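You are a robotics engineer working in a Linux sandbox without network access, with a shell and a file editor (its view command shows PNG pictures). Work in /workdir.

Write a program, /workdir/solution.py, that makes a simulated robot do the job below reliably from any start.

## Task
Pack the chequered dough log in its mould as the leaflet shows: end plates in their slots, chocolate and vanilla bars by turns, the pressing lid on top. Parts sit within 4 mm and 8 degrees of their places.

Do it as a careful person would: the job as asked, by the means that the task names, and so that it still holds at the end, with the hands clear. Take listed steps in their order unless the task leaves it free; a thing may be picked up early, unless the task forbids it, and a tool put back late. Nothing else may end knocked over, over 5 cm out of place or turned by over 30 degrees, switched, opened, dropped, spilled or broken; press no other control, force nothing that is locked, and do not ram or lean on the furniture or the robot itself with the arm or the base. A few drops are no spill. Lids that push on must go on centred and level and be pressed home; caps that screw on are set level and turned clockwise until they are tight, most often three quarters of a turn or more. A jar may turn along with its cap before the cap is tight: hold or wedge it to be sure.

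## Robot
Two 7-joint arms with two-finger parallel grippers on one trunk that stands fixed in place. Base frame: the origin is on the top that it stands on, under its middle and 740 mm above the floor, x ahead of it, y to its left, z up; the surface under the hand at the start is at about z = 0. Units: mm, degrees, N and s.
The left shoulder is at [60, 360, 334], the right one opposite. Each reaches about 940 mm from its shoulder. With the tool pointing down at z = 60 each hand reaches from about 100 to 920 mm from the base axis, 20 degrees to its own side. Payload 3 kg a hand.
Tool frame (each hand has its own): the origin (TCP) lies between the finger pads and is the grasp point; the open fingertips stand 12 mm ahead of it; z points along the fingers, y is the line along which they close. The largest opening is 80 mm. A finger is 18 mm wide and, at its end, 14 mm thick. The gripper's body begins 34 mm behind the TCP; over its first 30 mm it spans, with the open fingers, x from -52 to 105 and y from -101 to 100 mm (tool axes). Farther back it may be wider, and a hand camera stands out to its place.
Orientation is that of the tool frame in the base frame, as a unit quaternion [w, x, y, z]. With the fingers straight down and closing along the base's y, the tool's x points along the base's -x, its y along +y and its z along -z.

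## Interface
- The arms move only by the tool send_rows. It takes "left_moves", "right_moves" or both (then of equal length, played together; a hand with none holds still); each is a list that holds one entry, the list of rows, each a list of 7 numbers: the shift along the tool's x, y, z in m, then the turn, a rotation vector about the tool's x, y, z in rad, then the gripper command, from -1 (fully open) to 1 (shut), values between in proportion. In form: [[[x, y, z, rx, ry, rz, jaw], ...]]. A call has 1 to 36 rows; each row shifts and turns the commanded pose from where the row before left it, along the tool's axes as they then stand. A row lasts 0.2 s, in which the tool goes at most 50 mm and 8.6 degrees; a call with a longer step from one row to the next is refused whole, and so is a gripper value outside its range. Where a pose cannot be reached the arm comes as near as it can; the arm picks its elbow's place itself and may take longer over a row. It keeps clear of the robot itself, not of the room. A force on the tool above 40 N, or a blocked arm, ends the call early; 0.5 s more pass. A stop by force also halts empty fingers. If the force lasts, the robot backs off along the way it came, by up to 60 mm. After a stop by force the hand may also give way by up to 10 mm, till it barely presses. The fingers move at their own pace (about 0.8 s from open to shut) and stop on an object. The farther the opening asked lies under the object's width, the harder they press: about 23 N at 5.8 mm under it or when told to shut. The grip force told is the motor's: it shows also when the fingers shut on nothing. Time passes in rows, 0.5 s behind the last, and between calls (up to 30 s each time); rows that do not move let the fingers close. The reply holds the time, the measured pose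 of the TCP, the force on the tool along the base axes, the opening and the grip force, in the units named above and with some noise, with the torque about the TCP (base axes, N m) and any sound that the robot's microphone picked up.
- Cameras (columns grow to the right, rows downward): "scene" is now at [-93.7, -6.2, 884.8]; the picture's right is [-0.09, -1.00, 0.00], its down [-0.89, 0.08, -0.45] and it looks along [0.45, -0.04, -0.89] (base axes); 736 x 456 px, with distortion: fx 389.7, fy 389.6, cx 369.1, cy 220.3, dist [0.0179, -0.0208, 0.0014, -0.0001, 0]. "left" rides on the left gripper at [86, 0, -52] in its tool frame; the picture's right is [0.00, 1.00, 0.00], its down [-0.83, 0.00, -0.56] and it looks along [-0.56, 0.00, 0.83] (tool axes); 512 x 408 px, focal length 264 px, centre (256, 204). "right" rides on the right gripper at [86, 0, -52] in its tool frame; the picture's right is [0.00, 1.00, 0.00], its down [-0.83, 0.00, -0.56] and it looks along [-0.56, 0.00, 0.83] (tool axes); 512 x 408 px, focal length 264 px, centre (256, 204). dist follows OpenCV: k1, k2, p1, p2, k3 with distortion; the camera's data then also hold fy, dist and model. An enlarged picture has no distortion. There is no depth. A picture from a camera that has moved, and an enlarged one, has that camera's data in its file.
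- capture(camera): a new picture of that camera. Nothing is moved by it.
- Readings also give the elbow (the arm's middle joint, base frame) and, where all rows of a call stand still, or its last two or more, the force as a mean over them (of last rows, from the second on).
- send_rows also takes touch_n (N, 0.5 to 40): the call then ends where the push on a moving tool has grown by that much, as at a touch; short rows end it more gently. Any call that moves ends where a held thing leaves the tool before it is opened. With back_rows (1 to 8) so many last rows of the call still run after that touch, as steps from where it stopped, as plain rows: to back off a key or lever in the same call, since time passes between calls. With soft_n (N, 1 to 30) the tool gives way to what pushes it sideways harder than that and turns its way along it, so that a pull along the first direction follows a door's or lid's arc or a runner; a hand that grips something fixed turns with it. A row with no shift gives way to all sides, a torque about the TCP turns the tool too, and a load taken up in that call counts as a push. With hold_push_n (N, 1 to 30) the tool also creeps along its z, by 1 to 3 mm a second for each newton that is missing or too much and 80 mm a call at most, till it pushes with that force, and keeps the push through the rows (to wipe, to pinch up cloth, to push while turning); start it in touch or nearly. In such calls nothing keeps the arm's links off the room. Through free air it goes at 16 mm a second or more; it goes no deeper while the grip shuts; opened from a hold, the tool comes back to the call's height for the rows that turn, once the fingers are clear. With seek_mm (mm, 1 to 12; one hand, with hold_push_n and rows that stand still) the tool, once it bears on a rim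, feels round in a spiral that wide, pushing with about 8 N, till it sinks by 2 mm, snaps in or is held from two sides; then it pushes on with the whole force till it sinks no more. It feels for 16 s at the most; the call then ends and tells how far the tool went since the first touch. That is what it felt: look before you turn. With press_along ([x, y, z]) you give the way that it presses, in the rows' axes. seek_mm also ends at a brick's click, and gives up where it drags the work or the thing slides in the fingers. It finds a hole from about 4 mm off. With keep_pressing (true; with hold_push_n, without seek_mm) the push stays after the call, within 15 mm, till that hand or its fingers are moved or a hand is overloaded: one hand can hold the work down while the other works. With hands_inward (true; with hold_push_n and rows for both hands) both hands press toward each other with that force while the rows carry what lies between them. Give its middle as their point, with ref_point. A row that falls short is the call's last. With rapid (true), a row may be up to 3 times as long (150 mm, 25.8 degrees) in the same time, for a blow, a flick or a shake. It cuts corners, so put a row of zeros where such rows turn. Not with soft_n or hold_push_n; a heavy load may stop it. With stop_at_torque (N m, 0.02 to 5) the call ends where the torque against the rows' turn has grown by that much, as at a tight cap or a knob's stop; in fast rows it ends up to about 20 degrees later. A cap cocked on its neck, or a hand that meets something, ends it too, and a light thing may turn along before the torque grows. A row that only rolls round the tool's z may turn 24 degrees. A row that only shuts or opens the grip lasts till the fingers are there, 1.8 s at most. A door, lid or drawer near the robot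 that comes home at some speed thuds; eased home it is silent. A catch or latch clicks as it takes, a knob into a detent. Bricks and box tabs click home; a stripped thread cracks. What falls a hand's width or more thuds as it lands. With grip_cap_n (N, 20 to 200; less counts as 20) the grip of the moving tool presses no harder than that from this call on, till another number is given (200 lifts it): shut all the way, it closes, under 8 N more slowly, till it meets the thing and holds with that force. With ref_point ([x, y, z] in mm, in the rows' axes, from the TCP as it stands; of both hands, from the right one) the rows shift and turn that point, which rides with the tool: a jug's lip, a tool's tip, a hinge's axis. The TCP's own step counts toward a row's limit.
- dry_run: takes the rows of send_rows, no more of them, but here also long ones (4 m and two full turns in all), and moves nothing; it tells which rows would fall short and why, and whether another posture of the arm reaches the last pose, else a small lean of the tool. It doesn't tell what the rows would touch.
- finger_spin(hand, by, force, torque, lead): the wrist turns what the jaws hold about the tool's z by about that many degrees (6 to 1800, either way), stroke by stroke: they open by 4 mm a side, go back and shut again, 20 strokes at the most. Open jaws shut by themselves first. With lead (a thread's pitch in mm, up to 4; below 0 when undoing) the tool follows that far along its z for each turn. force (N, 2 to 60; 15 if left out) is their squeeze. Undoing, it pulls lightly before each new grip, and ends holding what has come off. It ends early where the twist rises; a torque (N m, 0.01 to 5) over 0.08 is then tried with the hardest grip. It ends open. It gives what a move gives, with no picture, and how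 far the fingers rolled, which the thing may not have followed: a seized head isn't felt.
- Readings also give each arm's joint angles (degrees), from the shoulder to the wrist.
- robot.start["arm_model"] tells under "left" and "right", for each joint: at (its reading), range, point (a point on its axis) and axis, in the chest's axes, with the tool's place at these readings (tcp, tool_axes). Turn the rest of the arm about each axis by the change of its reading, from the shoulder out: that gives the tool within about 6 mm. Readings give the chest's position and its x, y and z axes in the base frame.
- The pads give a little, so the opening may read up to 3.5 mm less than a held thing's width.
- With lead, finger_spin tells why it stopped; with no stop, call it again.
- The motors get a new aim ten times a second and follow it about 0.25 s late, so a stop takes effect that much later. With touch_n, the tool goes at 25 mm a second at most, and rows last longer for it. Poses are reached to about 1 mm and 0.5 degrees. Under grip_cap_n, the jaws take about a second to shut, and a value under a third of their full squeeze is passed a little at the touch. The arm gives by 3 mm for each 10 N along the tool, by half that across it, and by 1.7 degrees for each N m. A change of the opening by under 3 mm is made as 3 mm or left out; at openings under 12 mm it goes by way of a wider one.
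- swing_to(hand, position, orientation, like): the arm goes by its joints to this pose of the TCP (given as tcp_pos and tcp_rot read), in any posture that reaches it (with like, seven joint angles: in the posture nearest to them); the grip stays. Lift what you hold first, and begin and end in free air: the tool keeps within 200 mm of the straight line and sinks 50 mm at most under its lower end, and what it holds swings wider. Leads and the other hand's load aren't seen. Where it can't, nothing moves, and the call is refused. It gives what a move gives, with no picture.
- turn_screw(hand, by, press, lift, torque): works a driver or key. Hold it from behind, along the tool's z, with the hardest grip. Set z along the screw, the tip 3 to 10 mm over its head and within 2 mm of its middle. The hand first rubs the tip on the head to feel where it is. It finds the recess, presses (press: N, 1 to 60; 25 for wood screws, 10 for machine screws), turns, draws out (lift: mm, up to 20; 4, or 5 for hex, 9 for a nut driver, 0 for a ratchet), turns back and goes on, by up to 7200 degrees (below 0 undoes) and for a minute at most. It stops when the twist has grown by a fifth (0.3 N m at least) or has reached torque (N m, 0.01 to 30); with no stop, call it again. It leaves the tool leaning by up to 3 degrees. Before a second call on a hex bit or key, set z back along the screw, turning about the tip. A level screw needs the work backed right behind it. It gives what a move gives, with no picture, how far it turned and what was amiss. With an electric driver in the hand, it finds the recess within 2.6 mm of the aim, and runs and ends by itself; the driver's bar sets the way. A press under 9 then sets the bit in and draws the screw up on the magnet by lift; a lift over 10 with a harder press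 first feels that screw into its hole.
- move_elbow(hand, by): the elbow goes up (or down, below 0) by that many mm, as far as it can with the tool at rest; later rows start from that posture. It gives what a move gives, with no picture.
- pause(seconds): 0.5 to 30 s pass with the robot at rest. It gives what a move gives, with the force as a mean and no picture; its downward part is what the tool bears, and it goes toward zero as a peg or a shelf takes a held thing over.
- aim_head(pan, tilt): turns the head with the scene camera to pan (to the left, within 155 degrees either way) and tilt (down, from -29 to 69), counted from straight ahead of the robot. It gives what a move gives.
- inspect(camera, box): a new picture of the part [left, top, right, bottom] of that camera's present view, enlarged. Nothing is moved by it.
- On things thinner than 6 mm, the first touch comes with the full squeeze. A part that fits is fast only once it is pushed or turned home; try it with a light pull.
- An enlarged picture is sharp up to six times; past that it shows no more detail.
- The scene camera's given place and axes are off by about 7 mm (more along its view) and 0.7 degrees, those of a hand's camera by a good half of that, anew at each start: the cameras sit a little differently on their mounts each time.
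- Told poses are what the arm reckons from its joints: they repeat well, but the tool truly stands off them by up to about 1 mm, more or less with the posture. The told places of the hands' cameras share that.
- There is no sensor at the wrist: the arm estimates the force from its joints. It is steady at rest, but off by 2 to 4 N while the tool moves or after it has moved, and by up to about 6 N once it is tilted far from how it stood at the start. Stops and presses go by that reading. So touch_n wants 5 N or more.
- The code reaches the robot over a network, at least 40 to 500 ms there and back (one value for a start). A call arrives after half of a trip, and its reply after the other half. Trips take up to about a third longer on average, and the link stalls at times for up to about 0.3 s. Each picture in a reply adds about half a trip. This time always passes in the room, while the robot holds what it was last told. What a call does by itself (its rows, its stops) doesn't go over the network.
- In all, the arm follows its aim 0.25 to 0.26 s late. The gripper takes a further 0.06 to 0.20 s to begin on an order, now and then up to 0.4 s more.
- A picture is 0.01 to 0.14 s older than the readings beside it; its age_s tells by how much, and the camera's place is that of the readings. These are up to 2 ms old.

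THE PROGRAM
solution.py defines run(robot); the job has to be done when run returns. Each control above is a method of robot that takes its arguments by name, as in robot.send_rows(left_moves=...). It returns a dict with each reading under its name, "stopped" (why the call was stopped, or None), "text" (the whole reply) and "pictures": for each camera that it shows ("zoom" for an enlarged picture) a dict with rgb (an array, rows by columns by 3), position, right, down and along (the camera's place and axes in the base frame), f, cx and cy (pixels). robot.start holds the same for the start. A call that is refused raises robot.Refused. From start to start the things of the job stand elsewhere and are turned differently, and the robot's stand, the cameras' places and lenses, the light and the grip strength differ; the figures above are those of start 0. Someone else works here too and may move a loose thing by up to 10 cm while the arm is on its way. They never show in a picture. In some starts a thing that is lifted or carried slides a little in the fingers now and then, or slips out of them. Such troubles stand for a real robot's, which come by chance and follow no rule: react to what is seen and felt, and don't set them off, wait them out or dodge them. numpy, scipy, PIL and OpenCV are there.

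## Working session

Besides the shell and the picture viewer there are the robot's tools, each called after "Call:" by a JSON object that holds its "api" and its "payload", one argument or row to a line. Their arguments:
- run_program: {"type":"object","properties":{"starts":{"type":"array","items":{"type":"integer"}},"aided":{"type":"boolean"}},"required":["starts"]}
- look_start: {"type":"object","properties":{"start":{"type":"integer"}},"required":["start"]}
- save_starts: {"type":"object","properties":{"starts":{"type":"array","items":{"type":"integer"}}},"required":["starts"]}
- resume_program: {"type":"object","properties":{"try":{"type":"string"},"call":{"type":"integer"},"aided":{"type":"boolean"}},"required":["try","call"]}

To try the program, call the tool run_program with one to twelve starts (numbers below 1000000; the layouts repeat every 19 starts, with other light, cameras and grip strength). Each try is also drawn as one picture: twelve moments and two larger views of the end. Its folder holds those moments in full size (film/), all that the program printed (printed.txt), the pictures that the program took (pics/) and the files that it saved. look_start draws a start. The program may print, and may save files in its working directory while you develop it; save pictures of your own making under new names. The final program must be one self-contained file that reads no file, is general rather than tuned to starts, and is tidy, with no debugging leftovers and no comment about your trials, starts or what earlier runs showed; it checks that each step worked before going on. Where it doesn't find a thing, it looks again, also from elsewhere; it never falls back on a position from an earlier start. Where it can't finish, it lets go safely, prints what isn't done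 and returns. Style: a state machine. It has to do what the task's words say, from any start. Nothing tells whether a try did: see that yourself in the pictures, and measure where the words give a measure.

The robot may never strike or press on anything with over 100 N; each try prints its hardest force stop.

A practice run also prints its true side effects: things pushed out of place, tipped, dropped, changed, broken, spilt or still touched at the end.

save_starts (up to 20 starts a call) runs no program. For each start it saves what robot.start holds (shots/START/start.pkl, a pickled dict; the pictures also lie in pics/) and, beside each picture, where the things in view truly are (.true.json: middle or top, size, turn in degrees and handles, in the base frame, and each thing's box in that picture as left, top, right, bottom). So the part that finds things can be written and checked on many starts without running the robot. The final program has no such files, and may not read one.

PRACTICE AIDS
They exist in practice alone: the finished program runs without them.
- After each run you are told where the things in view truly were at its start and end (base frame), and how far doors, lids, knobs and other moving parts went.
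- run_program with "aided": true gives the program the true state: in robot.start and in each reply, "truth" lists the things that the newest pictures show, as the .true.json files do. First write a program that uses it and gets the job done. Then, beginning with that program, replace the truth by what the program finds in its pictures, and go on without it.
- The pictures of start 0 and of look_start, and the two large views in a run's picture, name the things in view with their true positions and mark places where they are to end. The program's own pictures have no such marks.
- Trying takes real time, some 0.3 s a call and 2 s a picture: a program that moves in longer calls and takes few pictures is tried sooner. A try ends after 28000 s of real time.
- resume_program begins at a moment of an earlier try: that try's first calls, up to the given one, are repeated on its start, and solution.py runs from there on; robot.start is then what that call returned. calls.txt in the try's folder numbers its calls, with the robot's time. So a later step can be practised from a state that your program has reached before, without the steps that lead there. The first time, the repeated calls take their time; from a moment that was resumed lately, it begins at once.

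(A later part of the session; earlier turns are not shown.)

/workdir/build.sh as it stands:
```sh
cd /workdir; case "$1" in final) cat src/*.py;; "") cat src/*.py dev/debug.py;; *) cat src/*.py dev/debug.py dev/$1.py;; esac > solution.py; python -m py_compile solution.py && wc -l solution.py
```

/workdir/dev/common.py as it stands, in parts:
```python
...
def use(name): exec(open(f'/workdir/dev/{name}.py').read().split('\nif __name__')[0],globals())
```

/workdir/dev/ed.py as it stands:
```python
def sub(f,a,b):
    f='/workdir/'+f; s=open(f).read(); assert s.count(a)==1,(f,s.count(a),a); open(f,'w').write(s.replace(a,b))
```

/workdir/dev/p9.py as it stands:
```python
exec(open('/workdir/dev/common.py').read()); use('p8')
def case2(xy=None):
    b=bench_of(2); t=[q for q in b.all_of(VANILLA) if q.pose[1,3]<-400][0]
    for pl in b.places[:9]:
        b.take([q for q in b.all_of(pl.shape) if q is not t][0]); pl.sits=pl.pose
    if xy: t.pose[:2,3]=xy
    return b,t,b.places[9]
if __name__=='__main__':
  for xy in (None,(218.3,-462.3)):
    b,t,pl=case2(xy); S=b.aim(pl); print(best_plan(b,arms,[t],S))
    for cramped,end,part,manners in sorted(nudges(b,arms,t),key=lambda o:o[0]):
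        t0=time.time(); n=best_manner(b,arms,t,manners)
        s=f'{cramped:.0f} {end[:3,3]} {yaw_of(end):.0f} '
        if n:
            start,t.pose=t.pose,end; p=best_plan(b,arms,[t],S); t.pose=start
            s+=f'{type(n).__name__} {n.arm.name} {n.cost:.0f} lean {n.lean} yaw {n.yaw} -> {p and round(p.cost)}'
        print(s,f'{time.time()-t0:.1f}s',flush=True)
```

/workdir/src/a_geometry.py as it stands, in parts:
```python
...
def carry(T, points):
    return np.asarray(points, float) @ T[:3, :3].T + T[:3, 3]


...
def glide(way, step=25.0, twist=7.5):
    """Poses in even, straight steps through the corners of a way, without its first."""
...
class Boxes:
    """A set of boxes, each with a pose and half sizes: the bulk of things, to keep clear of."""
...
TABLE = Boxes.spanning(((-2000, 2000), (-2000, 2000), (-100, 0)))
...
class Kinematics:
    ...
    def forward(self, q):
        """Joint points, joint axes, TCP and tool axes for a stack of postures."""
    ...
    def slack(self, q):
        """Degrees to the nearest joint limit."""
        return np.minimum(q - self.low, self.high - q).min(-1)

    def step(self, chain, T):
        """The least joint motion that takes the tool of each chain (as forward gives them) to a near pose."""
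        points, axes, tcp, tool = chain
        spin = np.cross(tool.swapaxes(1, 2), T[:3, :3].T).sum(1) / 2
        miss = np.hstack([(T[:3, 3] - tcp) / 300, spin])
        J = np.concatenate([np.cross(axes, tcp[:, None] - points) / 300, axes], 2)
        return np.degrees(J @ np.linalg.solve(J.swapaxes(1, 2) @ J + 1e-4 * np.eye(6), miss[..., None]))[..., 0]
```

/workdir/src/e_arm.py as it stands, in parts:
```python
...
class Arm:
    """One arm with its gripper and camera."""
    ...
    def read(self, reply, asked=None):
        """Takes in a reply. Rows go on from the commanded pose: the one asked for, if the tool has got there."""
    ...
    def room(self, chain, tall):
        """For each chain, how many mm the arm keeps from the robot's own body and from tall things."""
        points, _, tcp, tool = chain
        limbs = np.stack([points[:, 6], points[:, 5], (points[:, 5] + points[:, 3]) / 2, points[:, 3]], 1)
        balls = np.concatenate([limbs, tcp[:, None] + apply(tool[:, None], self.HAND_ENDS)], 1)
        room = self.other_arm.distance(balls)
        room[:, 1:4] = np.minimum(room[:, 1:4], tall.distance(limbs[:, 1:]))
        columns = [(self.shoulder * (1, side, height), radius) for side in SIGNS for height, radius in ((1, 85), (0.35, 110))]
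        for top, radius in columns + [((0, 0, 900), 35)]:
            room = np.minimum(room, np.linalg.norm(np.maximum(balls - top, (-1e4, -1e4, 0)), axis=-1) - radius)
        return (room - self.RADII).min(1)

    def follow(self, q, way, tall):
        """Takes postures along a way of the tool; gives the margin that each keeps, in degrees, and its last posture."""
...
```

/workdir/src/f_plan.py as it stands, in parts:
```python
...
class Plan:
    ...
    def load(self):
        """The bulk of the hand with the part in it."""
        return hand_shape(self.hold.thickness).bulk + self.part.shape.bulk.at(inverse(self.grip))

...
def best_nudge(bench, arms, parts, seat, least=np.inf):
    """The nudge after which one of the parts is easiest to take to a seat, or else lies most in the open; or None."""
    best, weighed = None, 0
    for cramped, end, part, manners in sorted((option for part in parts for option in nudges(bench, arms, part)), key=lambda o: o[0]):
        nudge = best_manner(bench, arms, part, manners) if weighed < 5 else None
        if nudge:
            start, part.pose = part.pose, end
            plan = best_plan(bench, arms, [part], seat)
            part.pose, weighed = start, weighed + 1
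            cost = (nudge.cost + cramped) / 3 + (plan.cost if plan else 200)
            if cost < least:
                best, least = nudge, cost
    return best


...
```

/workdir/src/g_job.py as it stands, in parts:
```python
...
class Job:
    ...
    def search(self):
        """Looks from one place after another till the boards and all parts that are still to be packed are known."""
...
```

```bash
cd /workdir; cat > dev/k1.py <<'E'
exec(open('/workdir/dev/common.py').read()); use('p2'); import re
arm=arms[0]
for ang,yaw,lean,q0,way,t in pickle.load(open('runs/031_start2/keep.pkl','rb')):
    m=re.search(r'row (\d+): ([^;]*); short by ([\d.]+)',t)
    k=int(m[1])-1 if m else len(way)-1
    T=way[k]; r=np.linalg.norm((T[:3,3]-arm.shoulder)[:2])
    mg,q=arm.follow(q0[None],way[:2],Boxes())
    q=q0[None].copy()
    for P in glide(way[:k+1],20,10): q=q+arm.joints.step(arm.joints.forward(q),P)
    ch=arm.joints.forward(q); ends=carry(T,Arm.HAND_ENDS); d=np.linalg.norm((ends-arm.shoulder)[:,:2],axis=1)
    pts=ch[0][0]; dl=np.linalg.norm((pts[[6,5]]-arm.shoulder)[:,:2],axis=1)
    print(ang,yaw,lean,f'r={r:.0f}',m and m[2][:40],m and m[3],'| room',arm.room(ch,TABLE),'ends',d.min().round(),'z',ends[d.argmin(),2].round(),'wrist',dl,pts[[6,5],2],'slack',arm.joints.slack(q))
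E
python dev/k1.py
```

```text
-50 45 20 r=154 joint 4 at its end (1 is at the shoulder 4.0 | room [3.] ends 123.0 z 85.0 wrist [188. 186.] [116. 236.] slack [-0.]
-50 135 20 r=154 joint 4 at its end (1 is at the shoulder 5.0 | room [3.] ends 123.0 z 85.0 wrist [188. 186.] [116. 235.] slack [-0.]
-50 180 20 r=186 joint 4, 7 at its end (1 is at the shoul 4.0 | room [50.] ends 186.0 z 22.0 wrist [220. 217.] [116. 235.] slack [5.]
-50 225 20 r=226 the arm would meet the robot's body 11.0 | room [66.] ends 186.0 z 85.0 wrist [260. 255.] [116. 235.] slack [11.]
-50 315 20 r=154 joint 4 at its end (1 is at the shoulder 4.0 | room [3.] ends 123.0 z 85.0 wrist [188. 186.] [116. 236.] slack [-0.]
-20 45 20 r=154 joint 4 at its end (1 is at the shoulder 5.0 | room [3.] ends 123.0 z 85.0 wrist [188. 186.] [116. 236.] slack [-0.]
-20 135 20 r=154 joint 4 at its end (1 is at the shoulder 4.0 | room [3.] ends 123.0 z 85.0 wrist [188. 186.] [116. 235.] slack [-0.]
-20 180 20 r=186 joint 4, 7 at its end (1 is at the shoul 3.0 | room [50.] ends 186.0 z 22.0 wrist [220. 217.] [116. 235.] slack [5.]
-20 225 20 r=226 the arm would meet the robot's body 11.0 | room [66.] ends 186.0 z 85.0 wrist [260. 255.] [116. 235.] slack [11.]
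-20 315 20 r=154 joint 4 at its end (1 is at the shoulder 5.0 | room [3.] ends 123.0 z 85.0 wrist [188. 186.] [116. 236.] slack [-0.]
10 45 20 r=154 joint 4 at its end (1 is at the shoulder 5.0 | room [3.] ends 123.0 z 85.0 wrist [188. 186.] [116. 236.] slack [-0.]
10 135 20 r=154 joint 4 at its end (1 is at the shoulder 4.0 | room [3.] ends 123.0 z 85.0 wrist [188. 186.] [116. 236.] slack [-0.]
10 180 20 r=186 joint 4, 7 at its end (1 is at the shoul 4.0 | room [50.] ends 186.0 z 22.0 wrist [220. 217.] [116. 235.] slack [5.]
10 225 20 r=226 the arm would meet the robot's body 11.0 | room [66.] ends 186.0 z 85.0 wrist [260. 255.] [116. 235.] slack [11.]
10 315 20 r=154 joint 4 at its end (1 is at the shoulder 4.0 | room [3.] ends 123.0 z 85.0 wrist [188. 186.] [116. 236.] slack [-0.]
45 45 20 r=154 joint 4 at its end (1 is at the shoulder 3.0 | room [3.] ends 123.0 z 85.0 wrist [188. 186.] [116. 235.] slack [-0.]
45 135 20 r=146 joint 4 at its end (1 is at the shoulder 10.0 | room [-3.] ends 117.0 z 85.0 wrist [180. 178.] [116. 236.] slack [-2.]
45 180 20 r=186 joint 4, 7 at its end (1 is at the shoul 4.0 | room [50.] ends 186.0 z 22.0 wrist [220. 217.] [116. 235.] slack [5.]
45 225 20 r=146 joint 4 at its end (1 is at the shoulder 10.0 | room [-3.] ends 117.0 z 85.0 wrist [180. 178.] [116. 236.] slack [-2.]
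```

```bash
cd /workdir; cut -c1-220 runs/031_start2/log.txt | grep -v "swing\|dry" | head -40; grep -h -B12 "would meet" runs/0[12]*/log.txt | grep "swing\|would meet\|plan" | cut -c1-200
```

```text
-50 45 20 [ 23. -63. -74. 154. -50.  87.  -1.] right hand would fall short: row 20.. (row 20: joint 4 at its end (1 is at the shoulder); short by 4.0 mm and 0.0 degrees; no clear posture reaches the last pose from here)
-50 135 20 [ 24. -66. -75. 153. -52.  89. -90.] right hand would fall short: row 20.. (row 20: joint 4 at its end (1 is at the shoulder); short by 5.0 mm and 0.0 degrees; no clear posture reaches the last pose from here)
-50 180 20 [  24.  -65.  -75.  153.  -51.   88. -135.] right hand would fall short: row 16.. (row 16: joint 4.. at its end (1 is at the shoulder); short by 4.0 mm and 0.0 degrees; no clear posture reaches the last pose f
-50 225 20 [  24.  -65.  -75.  153.  -51.   88. -180.] right hand would fall short: row 11.. (row 11: the arm would meet the robot's body; short by 11.0 mm and 0.0 degrees; no clear posture reaches the last pose from her
-50 315 20 [ 23. -62. -74. 154. -49.  86.  88.] right hand would fall short: row 20.. (row 20: joint 4 at its end (1 is at the shoulder); short by 4.0 mm and 0.0 degrees; no clear posture reaches the last pose from here)
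-20 45 20 [ 55. -69. -76. 153. -53.  91.   2.] right hand would fall short: row 20.. (row 20: joint 4 at its end (1 is at the shoulder); short by 5.0 mm and 0.0 degrees; no clear posture reaches the last pose from here)
-20 135 20 [ 54. -64. -75. 153. -50.  88. -90.] right hand would fall short: row 20.. (row 20: joint 4 at its end (1 is at the shoulder); short by 4.0 mm and 0.0 degrees; no clear posture reaches the last pose from here)
-20 180 20 [  54.  -65.  -75.  153.  -51.   88. -136.] right hand would fall short: row 16.. (row 16: joint 4.. at its end (1 is at the shoulder); short by 3.0 mm and 0.0 degrees; no clear posture reaches the last pose f
-20 225 20 [  54.  -65.  -75.  153.  -51.   88. -180.] right hand would fall short: row 11.. (row 11: the arm would meet the robot's body; short by 11.0 mm and 0.0 degrees; no clear posture reaches the last pose from her
-20 315 20 [ 53. -62. -74. 154. -49.  86.  88.] right hand would fall short: row 20.. (row 20: joint 4 at its end (1 is at the shoulder); short by 5.0 mm and 0.0 degrees; no clear posture reaches the last pose from here)
10 45 20 [ 84. -68. -75. 153. -52.  90.   1.] right hand would fall short: row 20.. (row 20: joint 4 at its end (1 is at the shoulder); short by 5.0 mm and 0.0 degrees; no clear posture reaches the last pose from here)
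10 135 20 [ 85. -70. -76. 153. -54.  92. -88.] right hand would fall short: row 20.. (row 20: joint 4 at its end (1 is at the shoulder); short by 4.0 mm and 0.0 degrees; no clear posture reaches the last pose from here)
10 180 20 [  84.  -64.  -75.  153.  -51.   88. -136.] right hand would fall short: row 16.. (row 16: joint 4.. at its end (1 is at the shoulder); short by 4.0 mm and 0.0 degrees; no clear posture reaches the last pose fr
10 225 20 [  84.  -65.  -75.  153.  -51.   88. -180.] right hand would fall short: row 11.. (row 11: the arm would meet the robot's body; short by 11.0 mm and 0.0 degrees; no clear posture reaches the last pose from here
10 315 20 [ 82. -61. -74. 154. -49.  85.  88.] right hand would fall short: row 20.. (row 20: joint 4 at its end (1 is at the shoulder); short by 4.0 mm and 0.0 degrees; no clear posture reaches the last pose from here)
45 45 20 [-30. -68.  75. 153.  52.  90. -91.] right hand would fall short: row 20.. (row 20: joint 4 at its end (1 is at the shoulder); short by 3.0 mm and 0.0 degrees; no clear posture reaches the last pose from here)
45 135 20 [ -30.  -66.   75.  153.   52.   89. -181.] right hand would fall short: row 21.. (row 21: joint 4 at its end (1 is at the shoulder); short by 10.0 mm and 0.0 degrees; no clear posture reaches the last pose fro
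45 180 20 [ -58.   77.  103.  152.  -56.   98. -129.] right hand would fall short: row 16.. (row 16: joint 4.. at its end (1 is at the shoulder); short by 4.0 mm and 0.0 degrees; no clear posture reaches the last pose fr
45 225 20 [-30. -70.  76. 153.  54.  92.  88.] right hand would fall short: row 21.. (row 21: joint 4 at its end (1 is at the shoulder); short by 10.0 mm and 0.0 degrees; no clear posture reaches the last pose from here)
45 315 20 the right arm finds no way
   plan ('left', array([ 256.8, -311.9,   20.6]), array([  0. ,   0. ,  13.5,   0. ,   0. , 180. ]), 28, 0)
   #138 swing left [ 69.  52.   5.  54.  -7.  84. -17.] off 0.9
   dry left hand would fall short: row 1, 2, 3, 4 (row 1: the arm would meet the robot's body; short by 16.0 mm and 0.0 degrees; another posture of the arm reaches the last pose)
   plan ('right', array([207. , 241.1,  21.3]), array([  0. ,   0. ,  14.5, -31.3,   0. , 177.3]), 28, 0)
   #449 swing right [  66.    8.    6.  131.   -0.   27. -183.] off 2.5
   dry right hand would fall short: row 2, 3, 4, 5 (row 2: the arm would meet the robot's body; short by 34.0 mm and 2.0 degrees; another posture of the arm reaches the last pose)
   plan ('right', array([196.6, 233. ,  19. ]), array([  0. ,   0. ,  14.5,   0. , -20. ,   0. ]), 28, 0)
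   #466 swing right [ 27.   8.  53. 139. -26.  18.  29.] off 1.1
   dry right hand would fall short: row 3, 4, 5 (row 3: the arm would meet the robot's body; short by 39.0 mm and 0.0 degrees; another posture of the arm reaches the last pose)
   plan ('right', array([197.2, 233.6,  18.4]), array([  0. ,   0. ,  14.5, -31.3,   0. , 177.3]), 28, 0)
   #483 swing right [  65.    5.    8.  137.   -2.   21. -178.] off 0.7
   dry right hand would fall short: row 3, 4, 5 (row 3: the arm would meet the robot's body; short by 39.0 mm and 0.0 degrees; another posture of the arm reaches the last pose)
   plan ('right', array([196.5, 233. ,  19. ]), array([  0. ,   0. ,  14.5,   0. , -20. ,   0. ]), 28, 0)
   #500 swing right [ 28.   8.  52. 139. -26.  18.  29.] off 4.8
   dry right hand would fall short: row 3, 4, 5 (row 3: the arm would meet the robot's body; short by 41.0 mm and 0.0 degrees; another posture of the arm reaches the last pose)
   #526 swing left [ -2. -42.  27. 154.  20.  67. 101.] off 0.4
   plan ('right', array([208.6, 245.8,  20.4]), array([  0. ,   0. ,  14.5, -31.3,   0. , 177.3]), 28, 0)
   #537 swing right [  60.    6.   13.  139.   -2.   15. -180.] off 6.7
   dry right hand would fall short: row 3, 4, 5 (row 3: the arm would meet the robot's body; short by 41.0 mm and 0.0 degrees; another posture of the arm reaches the last pose)
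   plan ('right', array([196.6, 233. ,  19. ]), array([  0. ,   0. ,  14.5,   0. , -20. ,   0. ]), 28, 0)
   #554 swing right [ 27.   8.  53. 139. -26.  18.  29.] off 0.7
   dry right hand would fall short: row 3, 4, 5 (row 3: the arm would meet the robot's body; short by 42.0 mm and 0.0 degrees; another posture of the arm reaches the last pose)
   #580 swing left [ -2. -42.  27. 154.  20.  67. 101.] off 0.1
   plan ('right', array([207.9, 245.7,  19.7]), array([  0.,   0.,  15.,   0., -30.,   0.]), 28, 0)
   #589 swing right [ 90.   5. -10. 141.   4.  12.  -1.] off 2.9
   dry right hand would fall short: row 3, 4, 5 (row 3: the arm would meet the robot's body; short by 21.0 mm and 0.0 degrees; another posture of the arm reaches the last pose)
   #615 swing left [ -2. -42.  27. 154.  20.  67. 101.] off 0.2
   plan ('right', array([208. , 245.9,  19.6]), array([  0.,   0.,  15.,   0., -30.,   0.]), 28, 0)
   #624 swing right [ 89.   5.  -9. 140.   4.  13.  -1.] off 2.5
   dry right hand would fall short: row 3, 4, 5 (row 3: the arm would meet the robot's body; short by 44.0 mm and 0.0 degrees; another posture of the arm reaches the last pose)
   #650 swing left [ -2. -42.  27. 154.  20.  67. 101.] off 0.3
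   plan ('right', array([208. , 245.8,  19.4]), array([  0.,   0.,  15.,   0., -30.,   0.]), 28, 0)
   #659 swing right [ 90.   5.  -9. 140.   4.  12.  -1.] off 2.3
   dry right hand would fall short: row 2, 3, 4, 5 (row 2: the arm would meet the robot's body; short by 47.0 mm and 4.0 degrees; another posture of the arm reaches the last pose)
   plan ('right', array([196.4, 233. ,  19. ]), array([  0. ,   0. ,  14.5,   0. , -20. ,   0. ]), 28, 0)
   #674 swing right [ 28.   8.  52. 139. -26.  18.  29.] off 4.4
   dry right hand would fall short: row 3, 4, 5 (row 3: the arm would meet the robot's body; short by 38.0 mm and 0.0 degrees; another posture of the arm reaches the last pose)
   plan right [ 228.8 -441.4    9. ] cost 84 [  0.    0.   15.  -46.6   0.  173.9] 23 0
   #492 swing right [-129.   57.  100.  151.  -39.   84.   52.] off 1.4
   dry right hand would fall short: row 3, 4, 5, 6, 7, 8, 9, 10, 11 (row 3: the arm would meet the robot's body; short by 19.0 mm and 0.0 degrees; another posture of the arm reaches the last pose)
   plan right [ 230.  -441.4    9.1] cost 84 [  0.   0.  15.   0. -30.   0.] 23 0
   #504 swing right [-143.   57.  102.  152.  -42.   88. -139.] off 1.7
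   dry right hand would fall short: row 3, 4, 5, 6, 7, 8, 9, 10, 11 (row 3: the arm would meet the robot's body; short by 20.0 mm and 0.0 degrees; another posture of the arm reaches the last pose)
   plan right [ 230.4 -442.     9.1] cost 97 [  0.    0.   15.  -46.6   0.  173.9] 23 0
   #516 swing right [-129.   57.  100.  151.  -39.   84.   52.] off 1.5
   dry right hand would fall short: row 3, 4, 5, 6, 7, 8, 9, 10, 11 (row 3: the arm would meet the robot's body; short by 19.0 mm and 0.0 degrees; another posture of the arm reaches the last pose)
   plan right [ 230.  -441.7    9.1] cost 98 [  0.   0.  15.   0. -30.   0.] 23 0
   #528 swing right [-143.   57.  102.  152.  -43.   89. -139.] off 1.9
   dry right hand would fall short: row 3, 4, 5, 6, 7, 8, 9, 10, 11 (row 3: the arm would meet the robot's body; short by 20.0 mm and 0.0 degrees; another posture of the arm reaches the last pose)
   #177 swing left [ 66. -80. -73. 154. -70.  88. -66.] off 0.4
   dry left hand would fall short: row 4, 5, 6, 7, 8, 9, 10, 11 (row 4: the arm would meet the robot's body; short by 68.0 mm and 0.0 degrees; another posture of the arm reaches the last pose)
   plan right [ 218.3 -462.3    9.2] cost 36 Drag [ 267.8 -437.4    9.2   -0.5   -1.1  144.2] 180 20 35.0
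   #483 swing right [  5. -90. -78. 169. -59.  93.  86.] off 1.6
   dry right hand would fall short: row 1, 2, 3, 4, 5 (row 1: the arm would meet the robot's body; short by 67.0 mm and 0.0 degrees; another posture of the arm reaches the last pose)
```

```bash
cd /workdir; python - <<'E'
exec(open('dev/ed.py').read())
sub('src/e_arm.py',"((1, 85), (0.35, 110))","((1, 85), (0.35, 102))")
E
export OMP_NUM_THREADS=1 OPENBLAS_NUM_THREADS=1; (python dev/p9.py | grep -n "Drag\|Push\|None") & python dev/p8.py 10 13; wait
```

```text
10 [ 208. -286.] 123 Pl20/12>[ 262. -370.] l24 28s
11 [ 250. -476.] 50 Dr23/45>[ 315. -400.] l17 14s
12 [259. 344.] 93 Dr22/45>[343. 270.] r13 17s
1:None
4:34 [ 312. -426.   17.] -35 Drag right 34 lean (-15, 30) yaw 0 -> 28 2.9s
6:37 [ 277. -458.   15.] -60 Drag right 34 lean (-15, 30) yaw 0 -> 39 2.3s
8:40 [ 222. -523.    9.] -90 Push right 42 lean [-42.  -0.  -0.] yaw 90 -> None 2.2s
10:41 [ 271. -397.   19.] -35 Drag right 33 lean (0, 30) yaw 0 -> 31 1.3s
12:44 [ 222. -493.    9.] -90 Push left 22 lean [-12.  -0.  -0.] yaw -90 -> None 0.8s
13:44 [ 252. -415.   19.] -60 Drag right 33 lean (0, 30) yaw 0 -> 31 1.3s
15:47 [ 222. -463.    9.] -90 Push left 22 lean [-12.  -0.  -0.] yaw -90 -> None 0.7s
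19:64 [ 182. -423.    9.] -90 Push right 48 lean [ -0. -42.  -0.] yaw 0 -> None 1.3s
35:None
36:27 [ 308. -465.    9.] -35 Drag right 35 lean (-15, 15) yaw 0 -> 31 2.2s
42:41 [ 218. -502.    9.] -90 Push left 34 lean [-12.  -0.  -0.] yaw -90 -> None 1.5s
45:45 [ 267. -437.   16.] -35 Drag right 35 lean (-15, 15) yaw 0 -> 38 1.5s
47:51 [ 349. -494.    9.] -35 Drag right 35 lean (-15, 15) yaw 0 -> 54 1.2s
50:59 [ 178. -462.    9.] -90 Push right 36 lean [ -0. -42.  -0.] yaw 0 -> None 1.5s
52:69 [ 148. -462.    9.] -90 Push right 46 lean [ -0. -42.  -0.] yaw 0 -> None 2.0s
55:75 [ 218. -422.    9.] -90 Push right 31 lean [42.  0.  0.] yaw 0 -> None 1.5s
61:79 [ 218. -392.    9.] -90 Push right 31 lean [42.  0.  0.] yaw 0 -> None 1.1s
63:81 [ 218. -362.    9.] -90 Push right 39 lean [42.  0.  0.] yaw 0 -> None 1.7s
```

```bash
cd /workdir; python - <<'E'
exec(open('dev/ed.py').read())
sub('src/f_plan.py',"part.pose, weighed = start, weighed + 1","part.pose, weighed = start, weighed + (1 if plan else 0.5)")
E
sh build.sh
```

```text
1814 solution.py
```

Call:
{"api": "run_program", "payload": {
  "starts": [59,64,67,68,70,74],
  "aided": true
}}

```text
start 59: the program ran to its end; ended at 840 s after 516 calls; force stops 0; side effects: none; picture: runs/032_start59/film.png
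truly, at the start (base frame, mm): chocolate dough bar middle [270.0, 112.0, 9.0], turned -176.0 degrees; vanilla dough bar middle [222.0, -207.0, 19.0], turned -166.0 degrees; chocolate dough bar middle [304.0, 244.0, 19.0], turned -84.0 degrees; vanilla dough bar middle [289.0, -280.0, 19.0], turned 3.0 degrees; chocolate dough bar middle [353.0, 249.0, 19.0], turned -84.0 degrees; vanilla dough bar middle [291.0, -334.0, 19.0], turned 3.0 degrees; chocolate dough bar middle [384.0, 270.0, 19.0], turned -84.0 degrees; vanilla dough bar middle [222.0, -423.0, 9.0], turned -90.0 degrees; chocolate dough bar middle [462.0, 260.0, 19.0], turned -84.0 degrees; end plate middle [402.0, -357.0, 51.0], turned -87.0 degrees; end plate middle [462.0, -354.0, 51.0], turned -87.0 degrees; pressing lid middle [400.0, -227.0, 28.0], turned 95.0 degrees; leaflet middle [639.0, -42.0, 133.0], turned -96.0 degrees; mould parts board middle [360.0, -304.0, 12.0], turned -87.0 degrees; barrel cap middle [360.0, -610.0, 13.0], turned -90.0 degrees; log mould middle [370.0, -50.0, 43.0], turned -90.0 degrees
truly, at the end (base frame, mm): vanilla dough bar middle [351.0, -50.0, 47.0], turned 90.0 degrees; chocolate dough bar middle [352.0, -51.0, 29.0], turned -90.0 degrees; vanilla dough bar middle [370.0, -51.0, 29.0], turned -90.0 degrees; chocolate dough bar middle [352.0, -49.0, 65.0], turned -90.0 degrees; vanilla dough bar middle [371.0, -50.0, 65.0], turned 90.0 degrees; end plate middle [371.0, -115.0, 61.0], turned 0.0 degrees; end plate middle [370.0, 15.0, 61.0], turned 0.0 degrees; pressing lid middle [370.0, -50.0, 92.0], turned 90.0 degrees
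the log is packed

start 64: the program ran to its end; ended at 442 s after 337 calls; force stops 0; side effects: none; picture: runs/032_start64/film.png
truly, at the start (base frame, mm): chocolate dough bar middle [267.0, 396.0, 19.0], turned -93.0 degrees; vanilla dough bar middle [297.0, -79.0, 19.0], turned 2.0 degrees; chocolate dough bar middle [317.0, 393.0, 19.0], turned -93.0 degrees; vanilla dough bar middle [299.0, -132.0, 19.0], turned 2.0 degrees; chocolate dough bar middle [367.0, 391.0, 19.0], turned -93.0 degrees; vanilla dough bar middle [274.0, -190.0, 19.0], turned -175.0 degrees; chocolate dough bar middle [433.0, 405.0, 19.0], turned -118.0 degrees; vanilla dough bar middle [280.0, -268.0, 19.0], turned -128.0 degrees; chocolate dough bar middle [512.0, 263.0, 9.0], turned -104.0 degrees; end plate middle [412.0, -210.0, 51.0], turned -88.0 degrees; end plate middle [472.0, -208.0, 51.0], turned -88.0 degrees; pressing lid middle [436.0, -99.0, 28.0], turned 2.0 degrees; leaflet middle [654.0, 65.0, 133.0], turned -93.0 degrees; dough bar board middle [367.0, 391.0, 5.0], turned -93.0 degrees; mould parts board middle [370.0, -156.0, 12.0], turned -88.0 degrees; log mould middle [370.0, 100.0, 43.0], turned -90.0 degrees
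truly, at the end (base frame, mm): chocolate dough bar middle [267.0, 396.0, 19.0], turned -93.0 degrees; chocolate dough bar middle [352.0, 102.0, 29.0], turned -90.0 degrees; vanilla dough bar middle [389.0, 100.0, 47.0], turned -90.0 degrees; chocolate dough bar middle [369.0, 102.0, 47.0], turned -90.0 degrees; vanilla dough bar middle [274.0, -190.0, 19.0], turned -175.0 degrees; chocolate dough bar middle [389.0, 99.0, 29.0], turned 90.0 degrees; vanilla dough bar middle [280.0, -268.0, 19.0], turned -128.0 degrees; chocolate dough bar middle [512.0, 263.0, 9.0], turned -104.0 degrees; end plate middle [369.0, 35.0, 61.0], turned 0.0 degrees; end plate middle [370.0, 165.0, 61.0], turned 0.0 degrees; pressing lid middle [436.0, -99.0, 28.0], turned 2.0 degrees
not done: bar 2 of layer 2, bar 3 of layer 2, bar 1 of layer 3, bar 2 of layer 3, bar 3 of layer 3, pressing lid

start 67: the program ran to its end; ended at 649 s after 460 calls; force stops 0; side effects: none; picture: runs/032_start67/film.png
truly, at the start (base frame, mm): chocolate dough bar middle [256.0, 257.0, 19.0], turned -75.0 degrees; vanilla dough bar middle [243.0, -96.0, 9.0], turned -175.0 degrees; chocolate dough bar middle [277.0, 386.0, 19.0], turned -141.0 degrees; vanilla dough bar middle [294.0, -198.0, 19.0], turned 5.0 degrees; chocolate dough bar middle [360.0, 320.0, 19.0], turned -92.0 degrees; vanilla dough bar middle [299.0, -252.0, 19.0], turned 5.0 degrees; chocolate dough bar middle [410.0, 318.0, 19.0], turned -92.0 degrees; vanilla dough bar middle [307.0, -321.0, 19.0], turned 151.0 degrees; chocolate dough bar middle [438.0, 209.0, 19.0], turned -29.0 degrees; end plate middle [411.0, -270.0, 51.0], turned -85.0 degrees; end plate middle [471.0, -264.0, 51.0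], turned -85.0 degrees; pressing lid middle [401.0, -96.0, 26.0], turned -161.0 degrees; leaflet middle [651.0, 127.0, 133.0], turned -89.0 degrees; dough bar board middle [360.0, 320.0, 5.0], turned -92.0 degrees; log mould middle [370.0, 50.0, 43.0], turned -90.0 degrees; mould parts board middle [366.0, -219.0, 12.0], turned -85.0 degrees
truly, at the end (base frame, mm): chocolate dough bar middle [351.0, 49.0, 29.0], turned -90.0 degrees; vanilla dough bar middle [371.0, 50.0, 65.0], turned 90.0 degrees; chocolate dough bar middle [389.0, 51.0, 65.0], turned 90.0 degrees; vanilla dough bar middle [370.0, 49.0, 29.0], turned -90.0 degrees; vanilla dough bar middle [389.0, 50.0, 47.0], turned -90.0 degrees; chocolate dough bar middle [389.0, 49.0, 29.0], turned -90.0 degrees; vanilla dough bar middle [352.0, 50.0, 47.0], turned -90.0 degrees; chocolate dough bar middle [351.0, 50.0, 65.0], turned 90.0 degrees; end plate middle [371.0, -14.0, 61.0], turned 0.0 degrees; end plate middle [369.0, 114.0, 61.0], turned 0.0 degrees; pressing lid middle [370.0, 51.0, 92.0], turned -90.0 degrees
the log is packed

start 68: the program ran to its end; ended at 1638 s after 884 calls; force stops 0; side effects: none; picture: runs/032_start68/film.png
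truly, at the start (base frame, mm): chocolate dough bar middle [225.0, 264.0, 9.0], turned 80.0 degrees; vanilla dough bar middle [276.0, -196.0, 19.0], turned 19.0 degrees; chocolate dough bar middle [319.0, 201.0, 19.0], turned -94.0 degrees; vanilla dough bar middle [297.0, -270.0, 19.0], turned -11.0 degrees; chocolate dough bar middle [369.0, 197.0, 19.0], turned -94.0 degrees; vanilla dough bar middle [286.0, -323.0, 19.0], turned -11.0 degrees; chocolate dough bar middle [410.0, 150.0, 19.0], turned -98.0 degrees; vanilla dough bar middle [225.0, -388.0, 19.0], turned -146.0 degrees; chocolate dough bar middle [480.0, 263.0, 19.0], turned -79.0 degrees; end plate middle [389.0, -371.0, 51.0], turned -101.0 degrees; end plate middle [448.0, -383.0, 51.0], turned -101.0 degrees; pressing lid middle [446.0, -222.0, 28.0], turned -14.0 degrees; leaflet middle [644.0, -77.0, 133.0], turned -91.0 degrees; mould parts board middle [360.0, -310.0, 12.0], turned -101.0 degrees; dough bar board middle [369.0, 197.0, 5.0], turned -94.0 degrees; log mould middle [370.0, -50.0, 43.0], turned -90.0 degrees
truly, at the end (base frame, mm): chocolate dough bar middle [225.0, 264.0, 9.0], turned 80.0 degrees; chocolate dough bar middle [389.0, -51.0, 65.0], turned -90.0 degrees; vanilla dough bar middle [370.0, -51.0, 65.0], turned 90.0 degrees; chocolate dough bar middle [352.0, -51.0, 29.0], turned 90.0 degrees; vanilla dough bar middle [352.0, -50.0, 47.0], turned -89.0 degrees; end plate middle [370.0, -114.0, 61.0], turned 0.0 degrees; end plate middle [371.0, 14.0, 61.0], turned -180.0 degrees; pressing lid middle [446.0, -222.0, 28.0], turned -14.0 degrees
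setback in close_in: the vanilla bar is no longer where it was
not done: bar 3 of layer 3, pressing lid

start 70: the program ran to its end; ended at 342 s after 279 calls; force stops 0; side effects: none; picture: runs/032_start70/film.png
truly, at the start (base frame, mm): chocolate dough bar middle [235.0, 311.0, 19.0], turned 131.0 degrees; vanilla dough bar middle [301.0, -101.0, 19.0], turned 135.0 degrees; chocolate dough bar middle [314.0, 354.0, 19.0], turned -86.0 degrees; vanilla dough bar middle [306.0, -187.0, 19.0], turned -4.0 degrees; chocolate dough bar middle [364.0, 358.0, 19.0], turned -86.0 degrees; vanilla dough bar middle [301.0, -241.0, 19.0], turned -4.0 degrees; chocolate dough bar middle [414.0, 362.0, 19.0], turned -86.0 degrees; vanilla dough bar middle [254.0, -327.0, 17.0], turned -25.0 degrees; chocolate dough bar middle [438.0, 267.0, 19.0], turned -3.0 degrees; end plate middle [409.0, -277.0, 51.0], turned -94.0 degrees; end plate middle [469.0, -282.0, 51.0], turned -94.0 degrees; pressing lid middle [447.0, -141.0, 28.0], turned -147.0 degrees; dough bar board middle [364.0, 358.0, 5.0], turned -86.0 degrees; leaflet middle [625.0, 79.0, 133.0], turned -90.0 degrees; mould parts board middle [373.0, -220.0, 12.0], turned -94.0 degrees; log mould middle [370.0, 50.0, 43.0], turned -90.0 degrees
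truly, at the end (base frame, mm): chocolate dough bar middle [235.0, 311.0, 19.0], turned 131.0 degrees; vanilla dough bar middle [301.0, -100.0, 18.0], turned 135.0 degrees; chocolate dough bar middle [351.0, 51.0, 29.0], turned 90.0 degrees; vanilla dough bar middle [370.0, 50.0, 29.0], turned 90.0 degrees; chocolate dough bar middle [364.0, 358.0, 19.0], turned -86.0 degrees; vanilla dough bar middle [301.0, -241.0, 19.0], turned -4.0 degrees; chocolate dough bar middle [414.0, 362.0, 19.0], turned -86.0 degrees; vanilla dough bar middle [254.0, -327.0, 17.0], turned -25.0 degrees; chocolate dough bar middle [389.0, 50.0, 29.0], turned -90.0 degrees; end plate middle [369.0, -14.0, 61.0], turned 0.0 degrees; end plate middle [370.0, 115.0, 61.0], turned 180.0 degrees; pressing lid middle [447.0, -141.0, 28.0], turned -147.0 degrees
not done: bar 3 of layer 1, bar 1 of layer 2, bar 2 of layer 2, bar 3 of layer 2, bar 1 of layer 3, bar 2 of layer 3, bar 3 of layer 3, pressing lid

start 74: the program ran to its end; ended at 541 s after 405 calls; force stops 0; side effects: none; picture: runs/032_start74/film.png
truly, at the start (base frame, mm): chocolate dough bar middle [243.0, 230.0, 19.0], turned -109.0 degrees; vanilla dough bar middle [290.0, -130.0, 19.0], turned 0.0 degrees; chocolate dough bar middle [287.0, 370.0, 19.0], turned -110.0 degrees; vanilla dough bar middle [249.0, -172.0, 19.0], turned -8.0 degrees; chocolate dough bar middle [368.0, 327.0, 19.0], turned -93.0 degrees; vanilla dough bar middle [232.0, -246.0, 19.0], turned 165.0 degrees; chocolate dough bar middle [430.0, 265.0, 19.0], turned 61.0 degrees; vanilla dough bar middle [315.0, -315.0, 19.0], turned 18.0 degrees; chocolate dough bar middle [499.0, 400.0, 19.0], turned 38.0 degrees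; end plate middle [400.0, -265.0, 51.0], turned -90.0 degrees; end plate middle [460.0, -265.0, 51.0], turned -90.0 degrees; pressing lid middle [398.0, -116.0, 28.0], turned -85.0 degrees; dough bar board middle [368.0, 327.0, 5.0], turned -93.0 degrees; mould parts board middle [360.0, -210.0, 12.0], turned -90.0 degrees; leaflet middle [632.0, 17.0, 133.0], turned -87.0 degrees; log mould middle [370.0, 50.0, 43.0], turned -90.0 degrees
truly, at the end (base frame, mm): chocolate dough bar middle [351.0, 48.0, 65.0], turned -90.0 degrees; vanilla dough bar middle [389.0, 50.0, 47.0], turned 90.0 degrees; vanilla dough bar middle [351.0, 49.0, 47.0], turned -90.0 degrees; chocolate dough bar middle [351.0, 49.0, 29.0], turned 90.0 degrees; vanilla dough bar middle [370.0, 50.0, 65.0], turned -90.0 degrees; chocolate dough bar middle [389.0, 50.0, 29.0], turned -90.0 degrees; end plate middle [369.0, -14.0, 61.0], turned 0.0 degrees; end plate middle [370.0, 115.0, 61.0], turned 0.0 degrees; pressing lid middle [370.0, 50.0, 92.0], turned -90.0 degrees
the log is packed
```

```bash
cd /workdir; tail -32 runs/032_start70/log.txt | cut -c1-190
```

```text
   v261 fit board 0.75 at [ 376.2 -217.9   -0. ] moved [-0.  -0.1 -0.   0.   0.  -0. ]   
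   v261 fit board 0.86 at [362.6 360.8   0. ] moved [ 0.  0.  0.  0. -0.  0.]   
   v261 settle chocolate bar 1.00 at [412.2 364.7  19. ] moved [ 3.5  1.4 -0.   0.   0.1  0.5] err [-1.8  2.7  0. ] 0.2 tilt 0.1/0  
   v261 settle chocolate bar 1.00 at [362.1 361.2  19. ] moved [ 3.3  1.6  0.  -0.   0.1  0.6] err [-1.9  3.2  0. ] 0.2 tilt 0.0/0  
   v261 settle chocolate bar 0.93 at [233.2 313.9  18.4] moved [ 2.4 -0.6  0.4 -0.9  0.2  0.8] err [-1.8  2.9 -0.6] -0.2 tilt 12.7/14  
   v261 settle pressing lid 0.75 at [ 448.3 -138.2   27.9] moved [ 0.8  1.1 -0.  -0.1  0.   1. ] err [ 1.3  2.8 -0.1] -0.1 tilt 0.1/0  
choose #261 t=328 cpu=102 bar 3 of layer 1
search #261 t=328 cpu=102 bar 3 of layer 1
   v267 fit board 0.75 at [ 376.2 -217.9   -0. ] moved [ 0.  0. -0.  0.  0.  0.]   
   v267 fit board 0.88 at [362.7 360.8   0. ] moved [ 0. -0.  0.  0. -0.  0.]   
   v267 settle chocolate bar 1.00 at [412.3 364.7  19. ] moved [ 3.5  1.4 -0.   0.   0.1  0.5] err [-1.7  2.7  0. ] 0.3 tilt 0.1/0  
   v267 settle chocolate bar 1.00 at [362.1 361.2  19. ] moved [ 3.3  1.6  0.  -0.   0.1  0.6] err [-1.9  3.2  0. ] 0.2 tilt 0.0/0  
   v267 settle chocolate bar 0.90 at [233.2 313.9  18.4] moved [ 2.4 -0.6  0.3 -0.7  0.1  0.9] err [-1.8  2.9 -0.6] -0.2 tilt 12.5/14  
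   v267 settle pressing lid 0.76 at [ 448.2 -138.2   27.9] moved [ 0.8  1.1 -0.  -0.1  0.   1. ] err [ 1.2  2.8 -0.1] -0.0 tilt 0.1/0  
choose #267 t=332 cpu=105 bar 3 of layer 1
search #267 t=332 cpu=105 bar 3 of layer 1
   v273 fit board 0.81 at [ 376.1 -217.9   -0. ] moved [-0.   0.1 -0.   0.   0.  -0. ]   
   v273 fit board 0.88 at [362.7 360.8   0. ] moved [-0.  0.  0.  0. -0. -0.]   
   v273 settle chocolate bar 1.00 at [412.3 364.7  19. ] moved [3.5 1.4 0.  0.  0.1 0.5] err [-1.7  2.7  0. ] 0.3 tilt 0.0/0  
   v273 settle chocolate bar 1.00 at [362.1 361.1  19. ] moved [ 3.2  1.6  0.  -0.   0.1  0.6] err [-1.9  3.1  0. ] 0.2 tilt 0.0/0  
   v273 settle chocolate bar 0.92 at [233.2 313.8  18.4] moved [ 2.3 -0.6  0.4 -0.7  0.1  0.9] err [-1.8  2.8 -0.6] -0.2 tilt 12.5/14  
   v273 settle pressing lid 0.75 at [ 448.3 -138.2   27.9] moved [ 0.8  1.1 -0.  -0.1  0.1  1. ] err [ 1.3  2.8 -0.1] -0.0 tilt 0.1/0  
choose #273 t=337 cpu=108 bar 3 of layer 1
search #273 t=337 cpu=109 bar 3 of layer 1
   v279 fit board 0.76 at [ 376.2 -217.9   -0. ] moved [ 0.  -0.1 -0.   0.   0.   0. ]   
   v279 fit board 0.87 at [362.7 360.8   0. ] moved [-0. -0.  0.  0. -0.  0.]   
   v279 settle chocolate bar 1.00 at [412.3 364.8  19. ] moved [ 3.6  1.4 -0.   0.   0.1  0.5] err [-1.7  2.8  0. ] 0.3 tilt 0.1/0  
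   v279 settle chocolate bar 1.00 at [362.1 361.2  19. ] moved [ 3.3  1.5  0.  -0.   0.1  0.6] err [-1.9  3.2  0. ] 0.2 tilt 0.0/0  
   v279 settle chocolate bar 0.94 at [233.3 313.9  18.4] moved [ 2.3 -0.7  0.3 -0.6  0.1  0.8] err [-1.7  2.9 -0.6] -0.2 tilt 12.4/14  
   v279 settle pressing lid 0.76 at [ 448.2 -138.2   27.9] moved [ 0.8  1.1 -0.  -0.1  0.1  1. ] err [ 1.2  2.8 -0.1] -0.0 tilt 0.1/0  
choose #279 t=342 cpu=112 bar 3 of layer 1
finish #279 t=342 cpu=112 bar 3 of layer 1
```

```bash
cd /workdir; tail -32 runs/032_start64/log.txt | cut -c1-190
```

```text
choose #301 t=417 cpu=96 bar 2 of layer 2
search #301 t=417 cpu=96 bar 2 of layer 2
   v307 fit board 0.81 at [ 373.7 -157.8   -0. ] moved [-0. -0. -0.  0.  0.  0.]   
   v307 fit board 0.92 at [369.6 389.9   0. ] moved [ 0. -0.  0.  0. -0. -0.]   
   v307 settle chocolate bar 1.00 at [269.2 395.7  19. ] moved [-2.5 -2.2  0.   0.  -0.   0.1] err [ 2.2 -0.3  0. ] -0.1 tilt 0.0/0  
choose #307 t=421 cpu=97 bar 2 of layer 2
search #307 t=421 cpu=98 bar 2 of layer 2
   v313 fit board 0.84 at [ 373.7 -157.8   -0. ] moved [-0.  0. -0.  0.  0. -0.]   
   v313 fit board 0.92 at [369.6 389.9   0. ] moved [-0.  0.  0.  0. -0.  0.]   
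   v313 settle chocolate bar 1.00 at [269.3 395.7  19. ] moved [-2.5 -2.2  0.   0.  -0.   0.1] err [ 2.3 -0.3  0. ] -0.1 tilt 0.0/0  
choose #313 t=425 cpu=99 bar 2 of layer 2
search #313 t=425 cpu=100 bar 2 of layer 2
   v319 fit board 0.81 at [ 373.7 -157.8   -0. ] moved [ 0. -0. -0.  0.  0.  0.]   
   v319 fit board 0.92 at [369.6 389.9   0. ] moved [-0.  0.  0.  0. -0. -0.]   
   v319 settle chocolate bar 1.00 at [269.3 395.7  19. ] moved [-2.5 -2.2  0.   0.  -0.   0.1] err [ 2.3 -0.3  0. ] -0.0 tilt 0.0/0  
choose #319 t=429 cpu=101 bar 2 of layer 2
search #319 t=429 cpu=101 bar 2 of layer 2
   v325 fit board 0.80 at [ 373.8 -157.8   -0. ] moved [ 0. -0. -0.  0.  0.  0.]   
   v325 fit board 0.93 at [369.6 389.9   0. ] moved [ 0. -0.  0.  0. -0.  0.]   
   v325 settle chocolate bar 1.00 at [269.3 395.7  19. ] moved [-2.4 -2.2  0.   0.   0.   0.1] err [ 2.3 -0.3  0. ] -0.1 tilt 0.0/0  
choose #325 t=433 cpu=102 bar 2 of layer 2
search #325 t=433 cpu=103 bar 2 of layer 2
   v331 fit board 0.85 at [ 373.6 -157.8   -0. ] moved [ 0.   0.1 -0.   0.   0.  -0. ]   
   v331 fit board 0.92 at [369.6 389.9   0. ] moved [-0.  0.  0.  0. -0. -0.]   
   v331 settle chocolate bar 0.99 at [269.3 395.7  19. ] moved [-2.4 -2.2  0.   0.   0.   0.1] err [ 2.3 -0.3  0. ] -0.0 tilt 0.0/0  
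choose #331 t=437 cpu=104 bar 2 of layer 2
search #331 t=437 cpu=105 bar 2 of layer 2
   v337 fit board 0.82 at [ 373.8 -157.8   -0. ] moved [-0.  -0.1 -0.   0.   0.  -0. ]   
   v337 fit board 0.92 at [369.6 390.    0. ] moved [ 0.  -0.1  0.   0.  -0.   0. ]   
   v337 settle chocolate bar 1.00 at [269.3 395.7  19. ] moved [-2.5 -2.2  0.   0.   0.   0.1] err [ 2.3 -0.3  0. ] -0.0 tilt 0.0/0  
choose #337 t=441 cpu=106 bar 2 of layer 2
finish #337 t=441 cpu=106 bar 2 of layer 2
```

```bash
cd /workdir; n=$(grep -n "^check" runs/032_start70/log.txt | tail -1 | cut -d: -f1); sed -n "$((n-14)),$((n+22))p" runs/032_start70/log.txt | cut -c1-190
```

```text
   v173 settle_held chocolate bar 0.82 at [314.3 355.7 131.7] moved [ 0.9  0.4  0.6 -0.  -0.6 -0.3] err [0.3 0.7 0.7] -0.7 tilt 0.5/0  
bring #173 t=248 cpu=60 bar 3 of layer 1
   #174 r to [351.   53.7 143.8] off [-0.3 -0.6  0.6] [-0.   0.4 -0. ] F [0.6, 0.8, 0.4] w 17.2 0.8
   #175 r to [351.   53.7 129.8] off [-0.1 -0.5  0.4] [-0.2  0.   0.1] F [0.7, -0.2, 1.6] w 17.2 1.4
   v176 settle_held chocolate bar 0.92 at [350.8  51.8 116.3] moved [ 0.1  0.  -1.2  0.1  0.1  0. ] err [-0.2 -1.2  1.3] -0.7 tilt 0.1/1  
   v176 fit mould 0.95 at [369.8  49.9   0. ] moved [-2.6 -0.2  0.   0.  -0.  -0.6] err [-0.2 -0.1  0. ] -0.5 tilt 0.0/0  
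lower #176 t=257 cpu=61 bar 3 of layer 1
   #177 r to [352.3  51.5 130. ] off [-0.3  0.3  0.1] [-0.  -0.1  0.2] F [0.4, 0.1, 1.1] w 17.2 1.1
   #178 r to [352.3  51.5  64.5] off [-0.7  0.4 -0.1] [-0.  -0.1  0.3] F [0.2, -1.2, 1.4] w 17.2 1.6
   #179 r to [351.2  51.5  63.5] off [-0.4  0.3  0.6] [-0.2 -0.1 -0.2] F [-0.4, -1.4, 0.8] w 17.2 0.9
   #180 r to [351.2  51.5  51.5] off [-0.2 -0.1 -0.6] [-0.1 -0.1 -0.3] F [0.0, -0.2, 0.5] w 17.2 1.4
   #181 r to [351.2  51.4  51.3] off [-0.8  0.1 -0.5] [ 0.   0.4 -0.2] F [0.3, -1.0, 0.8] w 28.4 0.0
   #182 r to [350.9  51.5  76.2] off [-0.2  0.1  0.2] [ 0.   0.3 -0.2] F [-0.2, -0.2, -0.3] w 28.4 0.1
   #183 r to [350.9  51.5 152. ] off [ 0.3 -0.5 -0.3] [ 0.1  0.1 -0. ] F [1.0, -0.6, -0.8] w 28.4 0.0
check #183 t=268 cpu=61 bar 3 of layer 1
   #184 r to [351.2  80.1 200. ] off [-0.3 -0.6  0.4] [ 0.2 -0.  -0. ] F [0.9, -1.7, -0.7] w 28.4 0.2
   #186 r to [429.9  79.5 200. ] off [-0.4  0.5  0.1] [ 0.2  0.1 -0. ] F [-0.8, -1.0, 0.6] w 28.4 0.0
   v185 fit mould 0.87 at [369.6  50.2   0.4] moved [ 0.3  0.2  0.4  0.  -0.  -0. ] err [-0.4  0.2  0.4] -0.5 tilt 0.0/0  
   v185 best_fit chocolate bar 0.77 at [350.9  46.   30.2] moved [-4.3  0.2  0.8  0.1  0.  -0. ] err [-0.1 -5.   1.2] -0.5 tilt 0.1/0  
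choose #187 t=270 cpu=62 bar 3 of layer 1
search #187 t=270 cpu=63 bar 3 of layer 1
   v195 fit board 0.91 at [ 375.5 -217.8   -0. ] moved [-0.1 -2.5 -0.   0.   0.  -0. ]   
   v195 fit board 0.86 at [362.7 360.8   0. ] moved [ 3.4  1.3  0.   0.  -0.   0.5]   
   v195 settle chocolate bar 1.00 at [412.3 364.8  19. ] moved [3.5 1.4 0.  0.  0.1 0.5] err [-1.7  2.8  0. ] 0.3 tilt 0.1/0  
   v195 settle chocolate bar 1.00 at [362.1 361.1  19. ] moved [ 3.2  1.6  0.  -0.   0.1  0.6] err [-1.9  3.1  0. ] 0.2 tilt 0.0/0  
   v195 settle chocolate bar 0.92 at [233.2 313.9  18.4] moved [ 2.4 -0.6  0.3 -0.7  0.1  0.9] err [-1.8  2.9 -0.6] -0.1 tilt 12.5/14  
   v195 settle pressing lid 0.77 at [ 448.2 -138.2   27.9] moved [ 0.8  1.1  0.  -0.1  0.   1.1] err [ 1.2  2.8 -0.1] 0.0 tilt 0.1/0  
choose #195 t=277 cpu=66 bar 3 of layer 1
search #195 t=277 cpu=66 bar 3 of layer 1
   v201 fit board 0.79 at [ 376.2 -217.9   -0. ] moved [ 0.  -0.7 -0.   0.   0.   0. ]   
   v201 fit board 0.86 at [362.7 360.8   0. ] moved [-0.  0.  0.  0. -0.  0.]   
   v201 settle chocolate bar 1.00 at [412.3 364.7  19. ] moved [3.5 1.4 0.  0.  0.1 0.5] err [-1.7  2.7  0. ] 0.3 tilt 0.1/0  
   v201 settle chocolate bar 1.00 at [362.1 361.2  19. ] moved [ 3.3  1.5  0.  -0.   0.1  0.7] err [-1.9  3.2  0. ] 0.2 tilt 0.0/0  
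   v201 settle chocolate bar 0.92 at [233.1 313.9  18.4] moved [ 2.4 -0.6  0.3 -0.6  0.1  0.9] err [-1.9  2.9 -0.6] -0.1 tilt 12.4/14  
   v201 settle pressing lid 0.75 at [ 448.2 -138.2   27.9] moved [ 0.8  1.1 -0.  -0.1  0.   1.1] err [ 1.2  2.8 -0.1] 0.0 tilt 0.1/0  
choose #201 t=281 cpu=69 bar 3 of layer 1
search #201 t=281 cpu=70 bar 3 of layer 1
```

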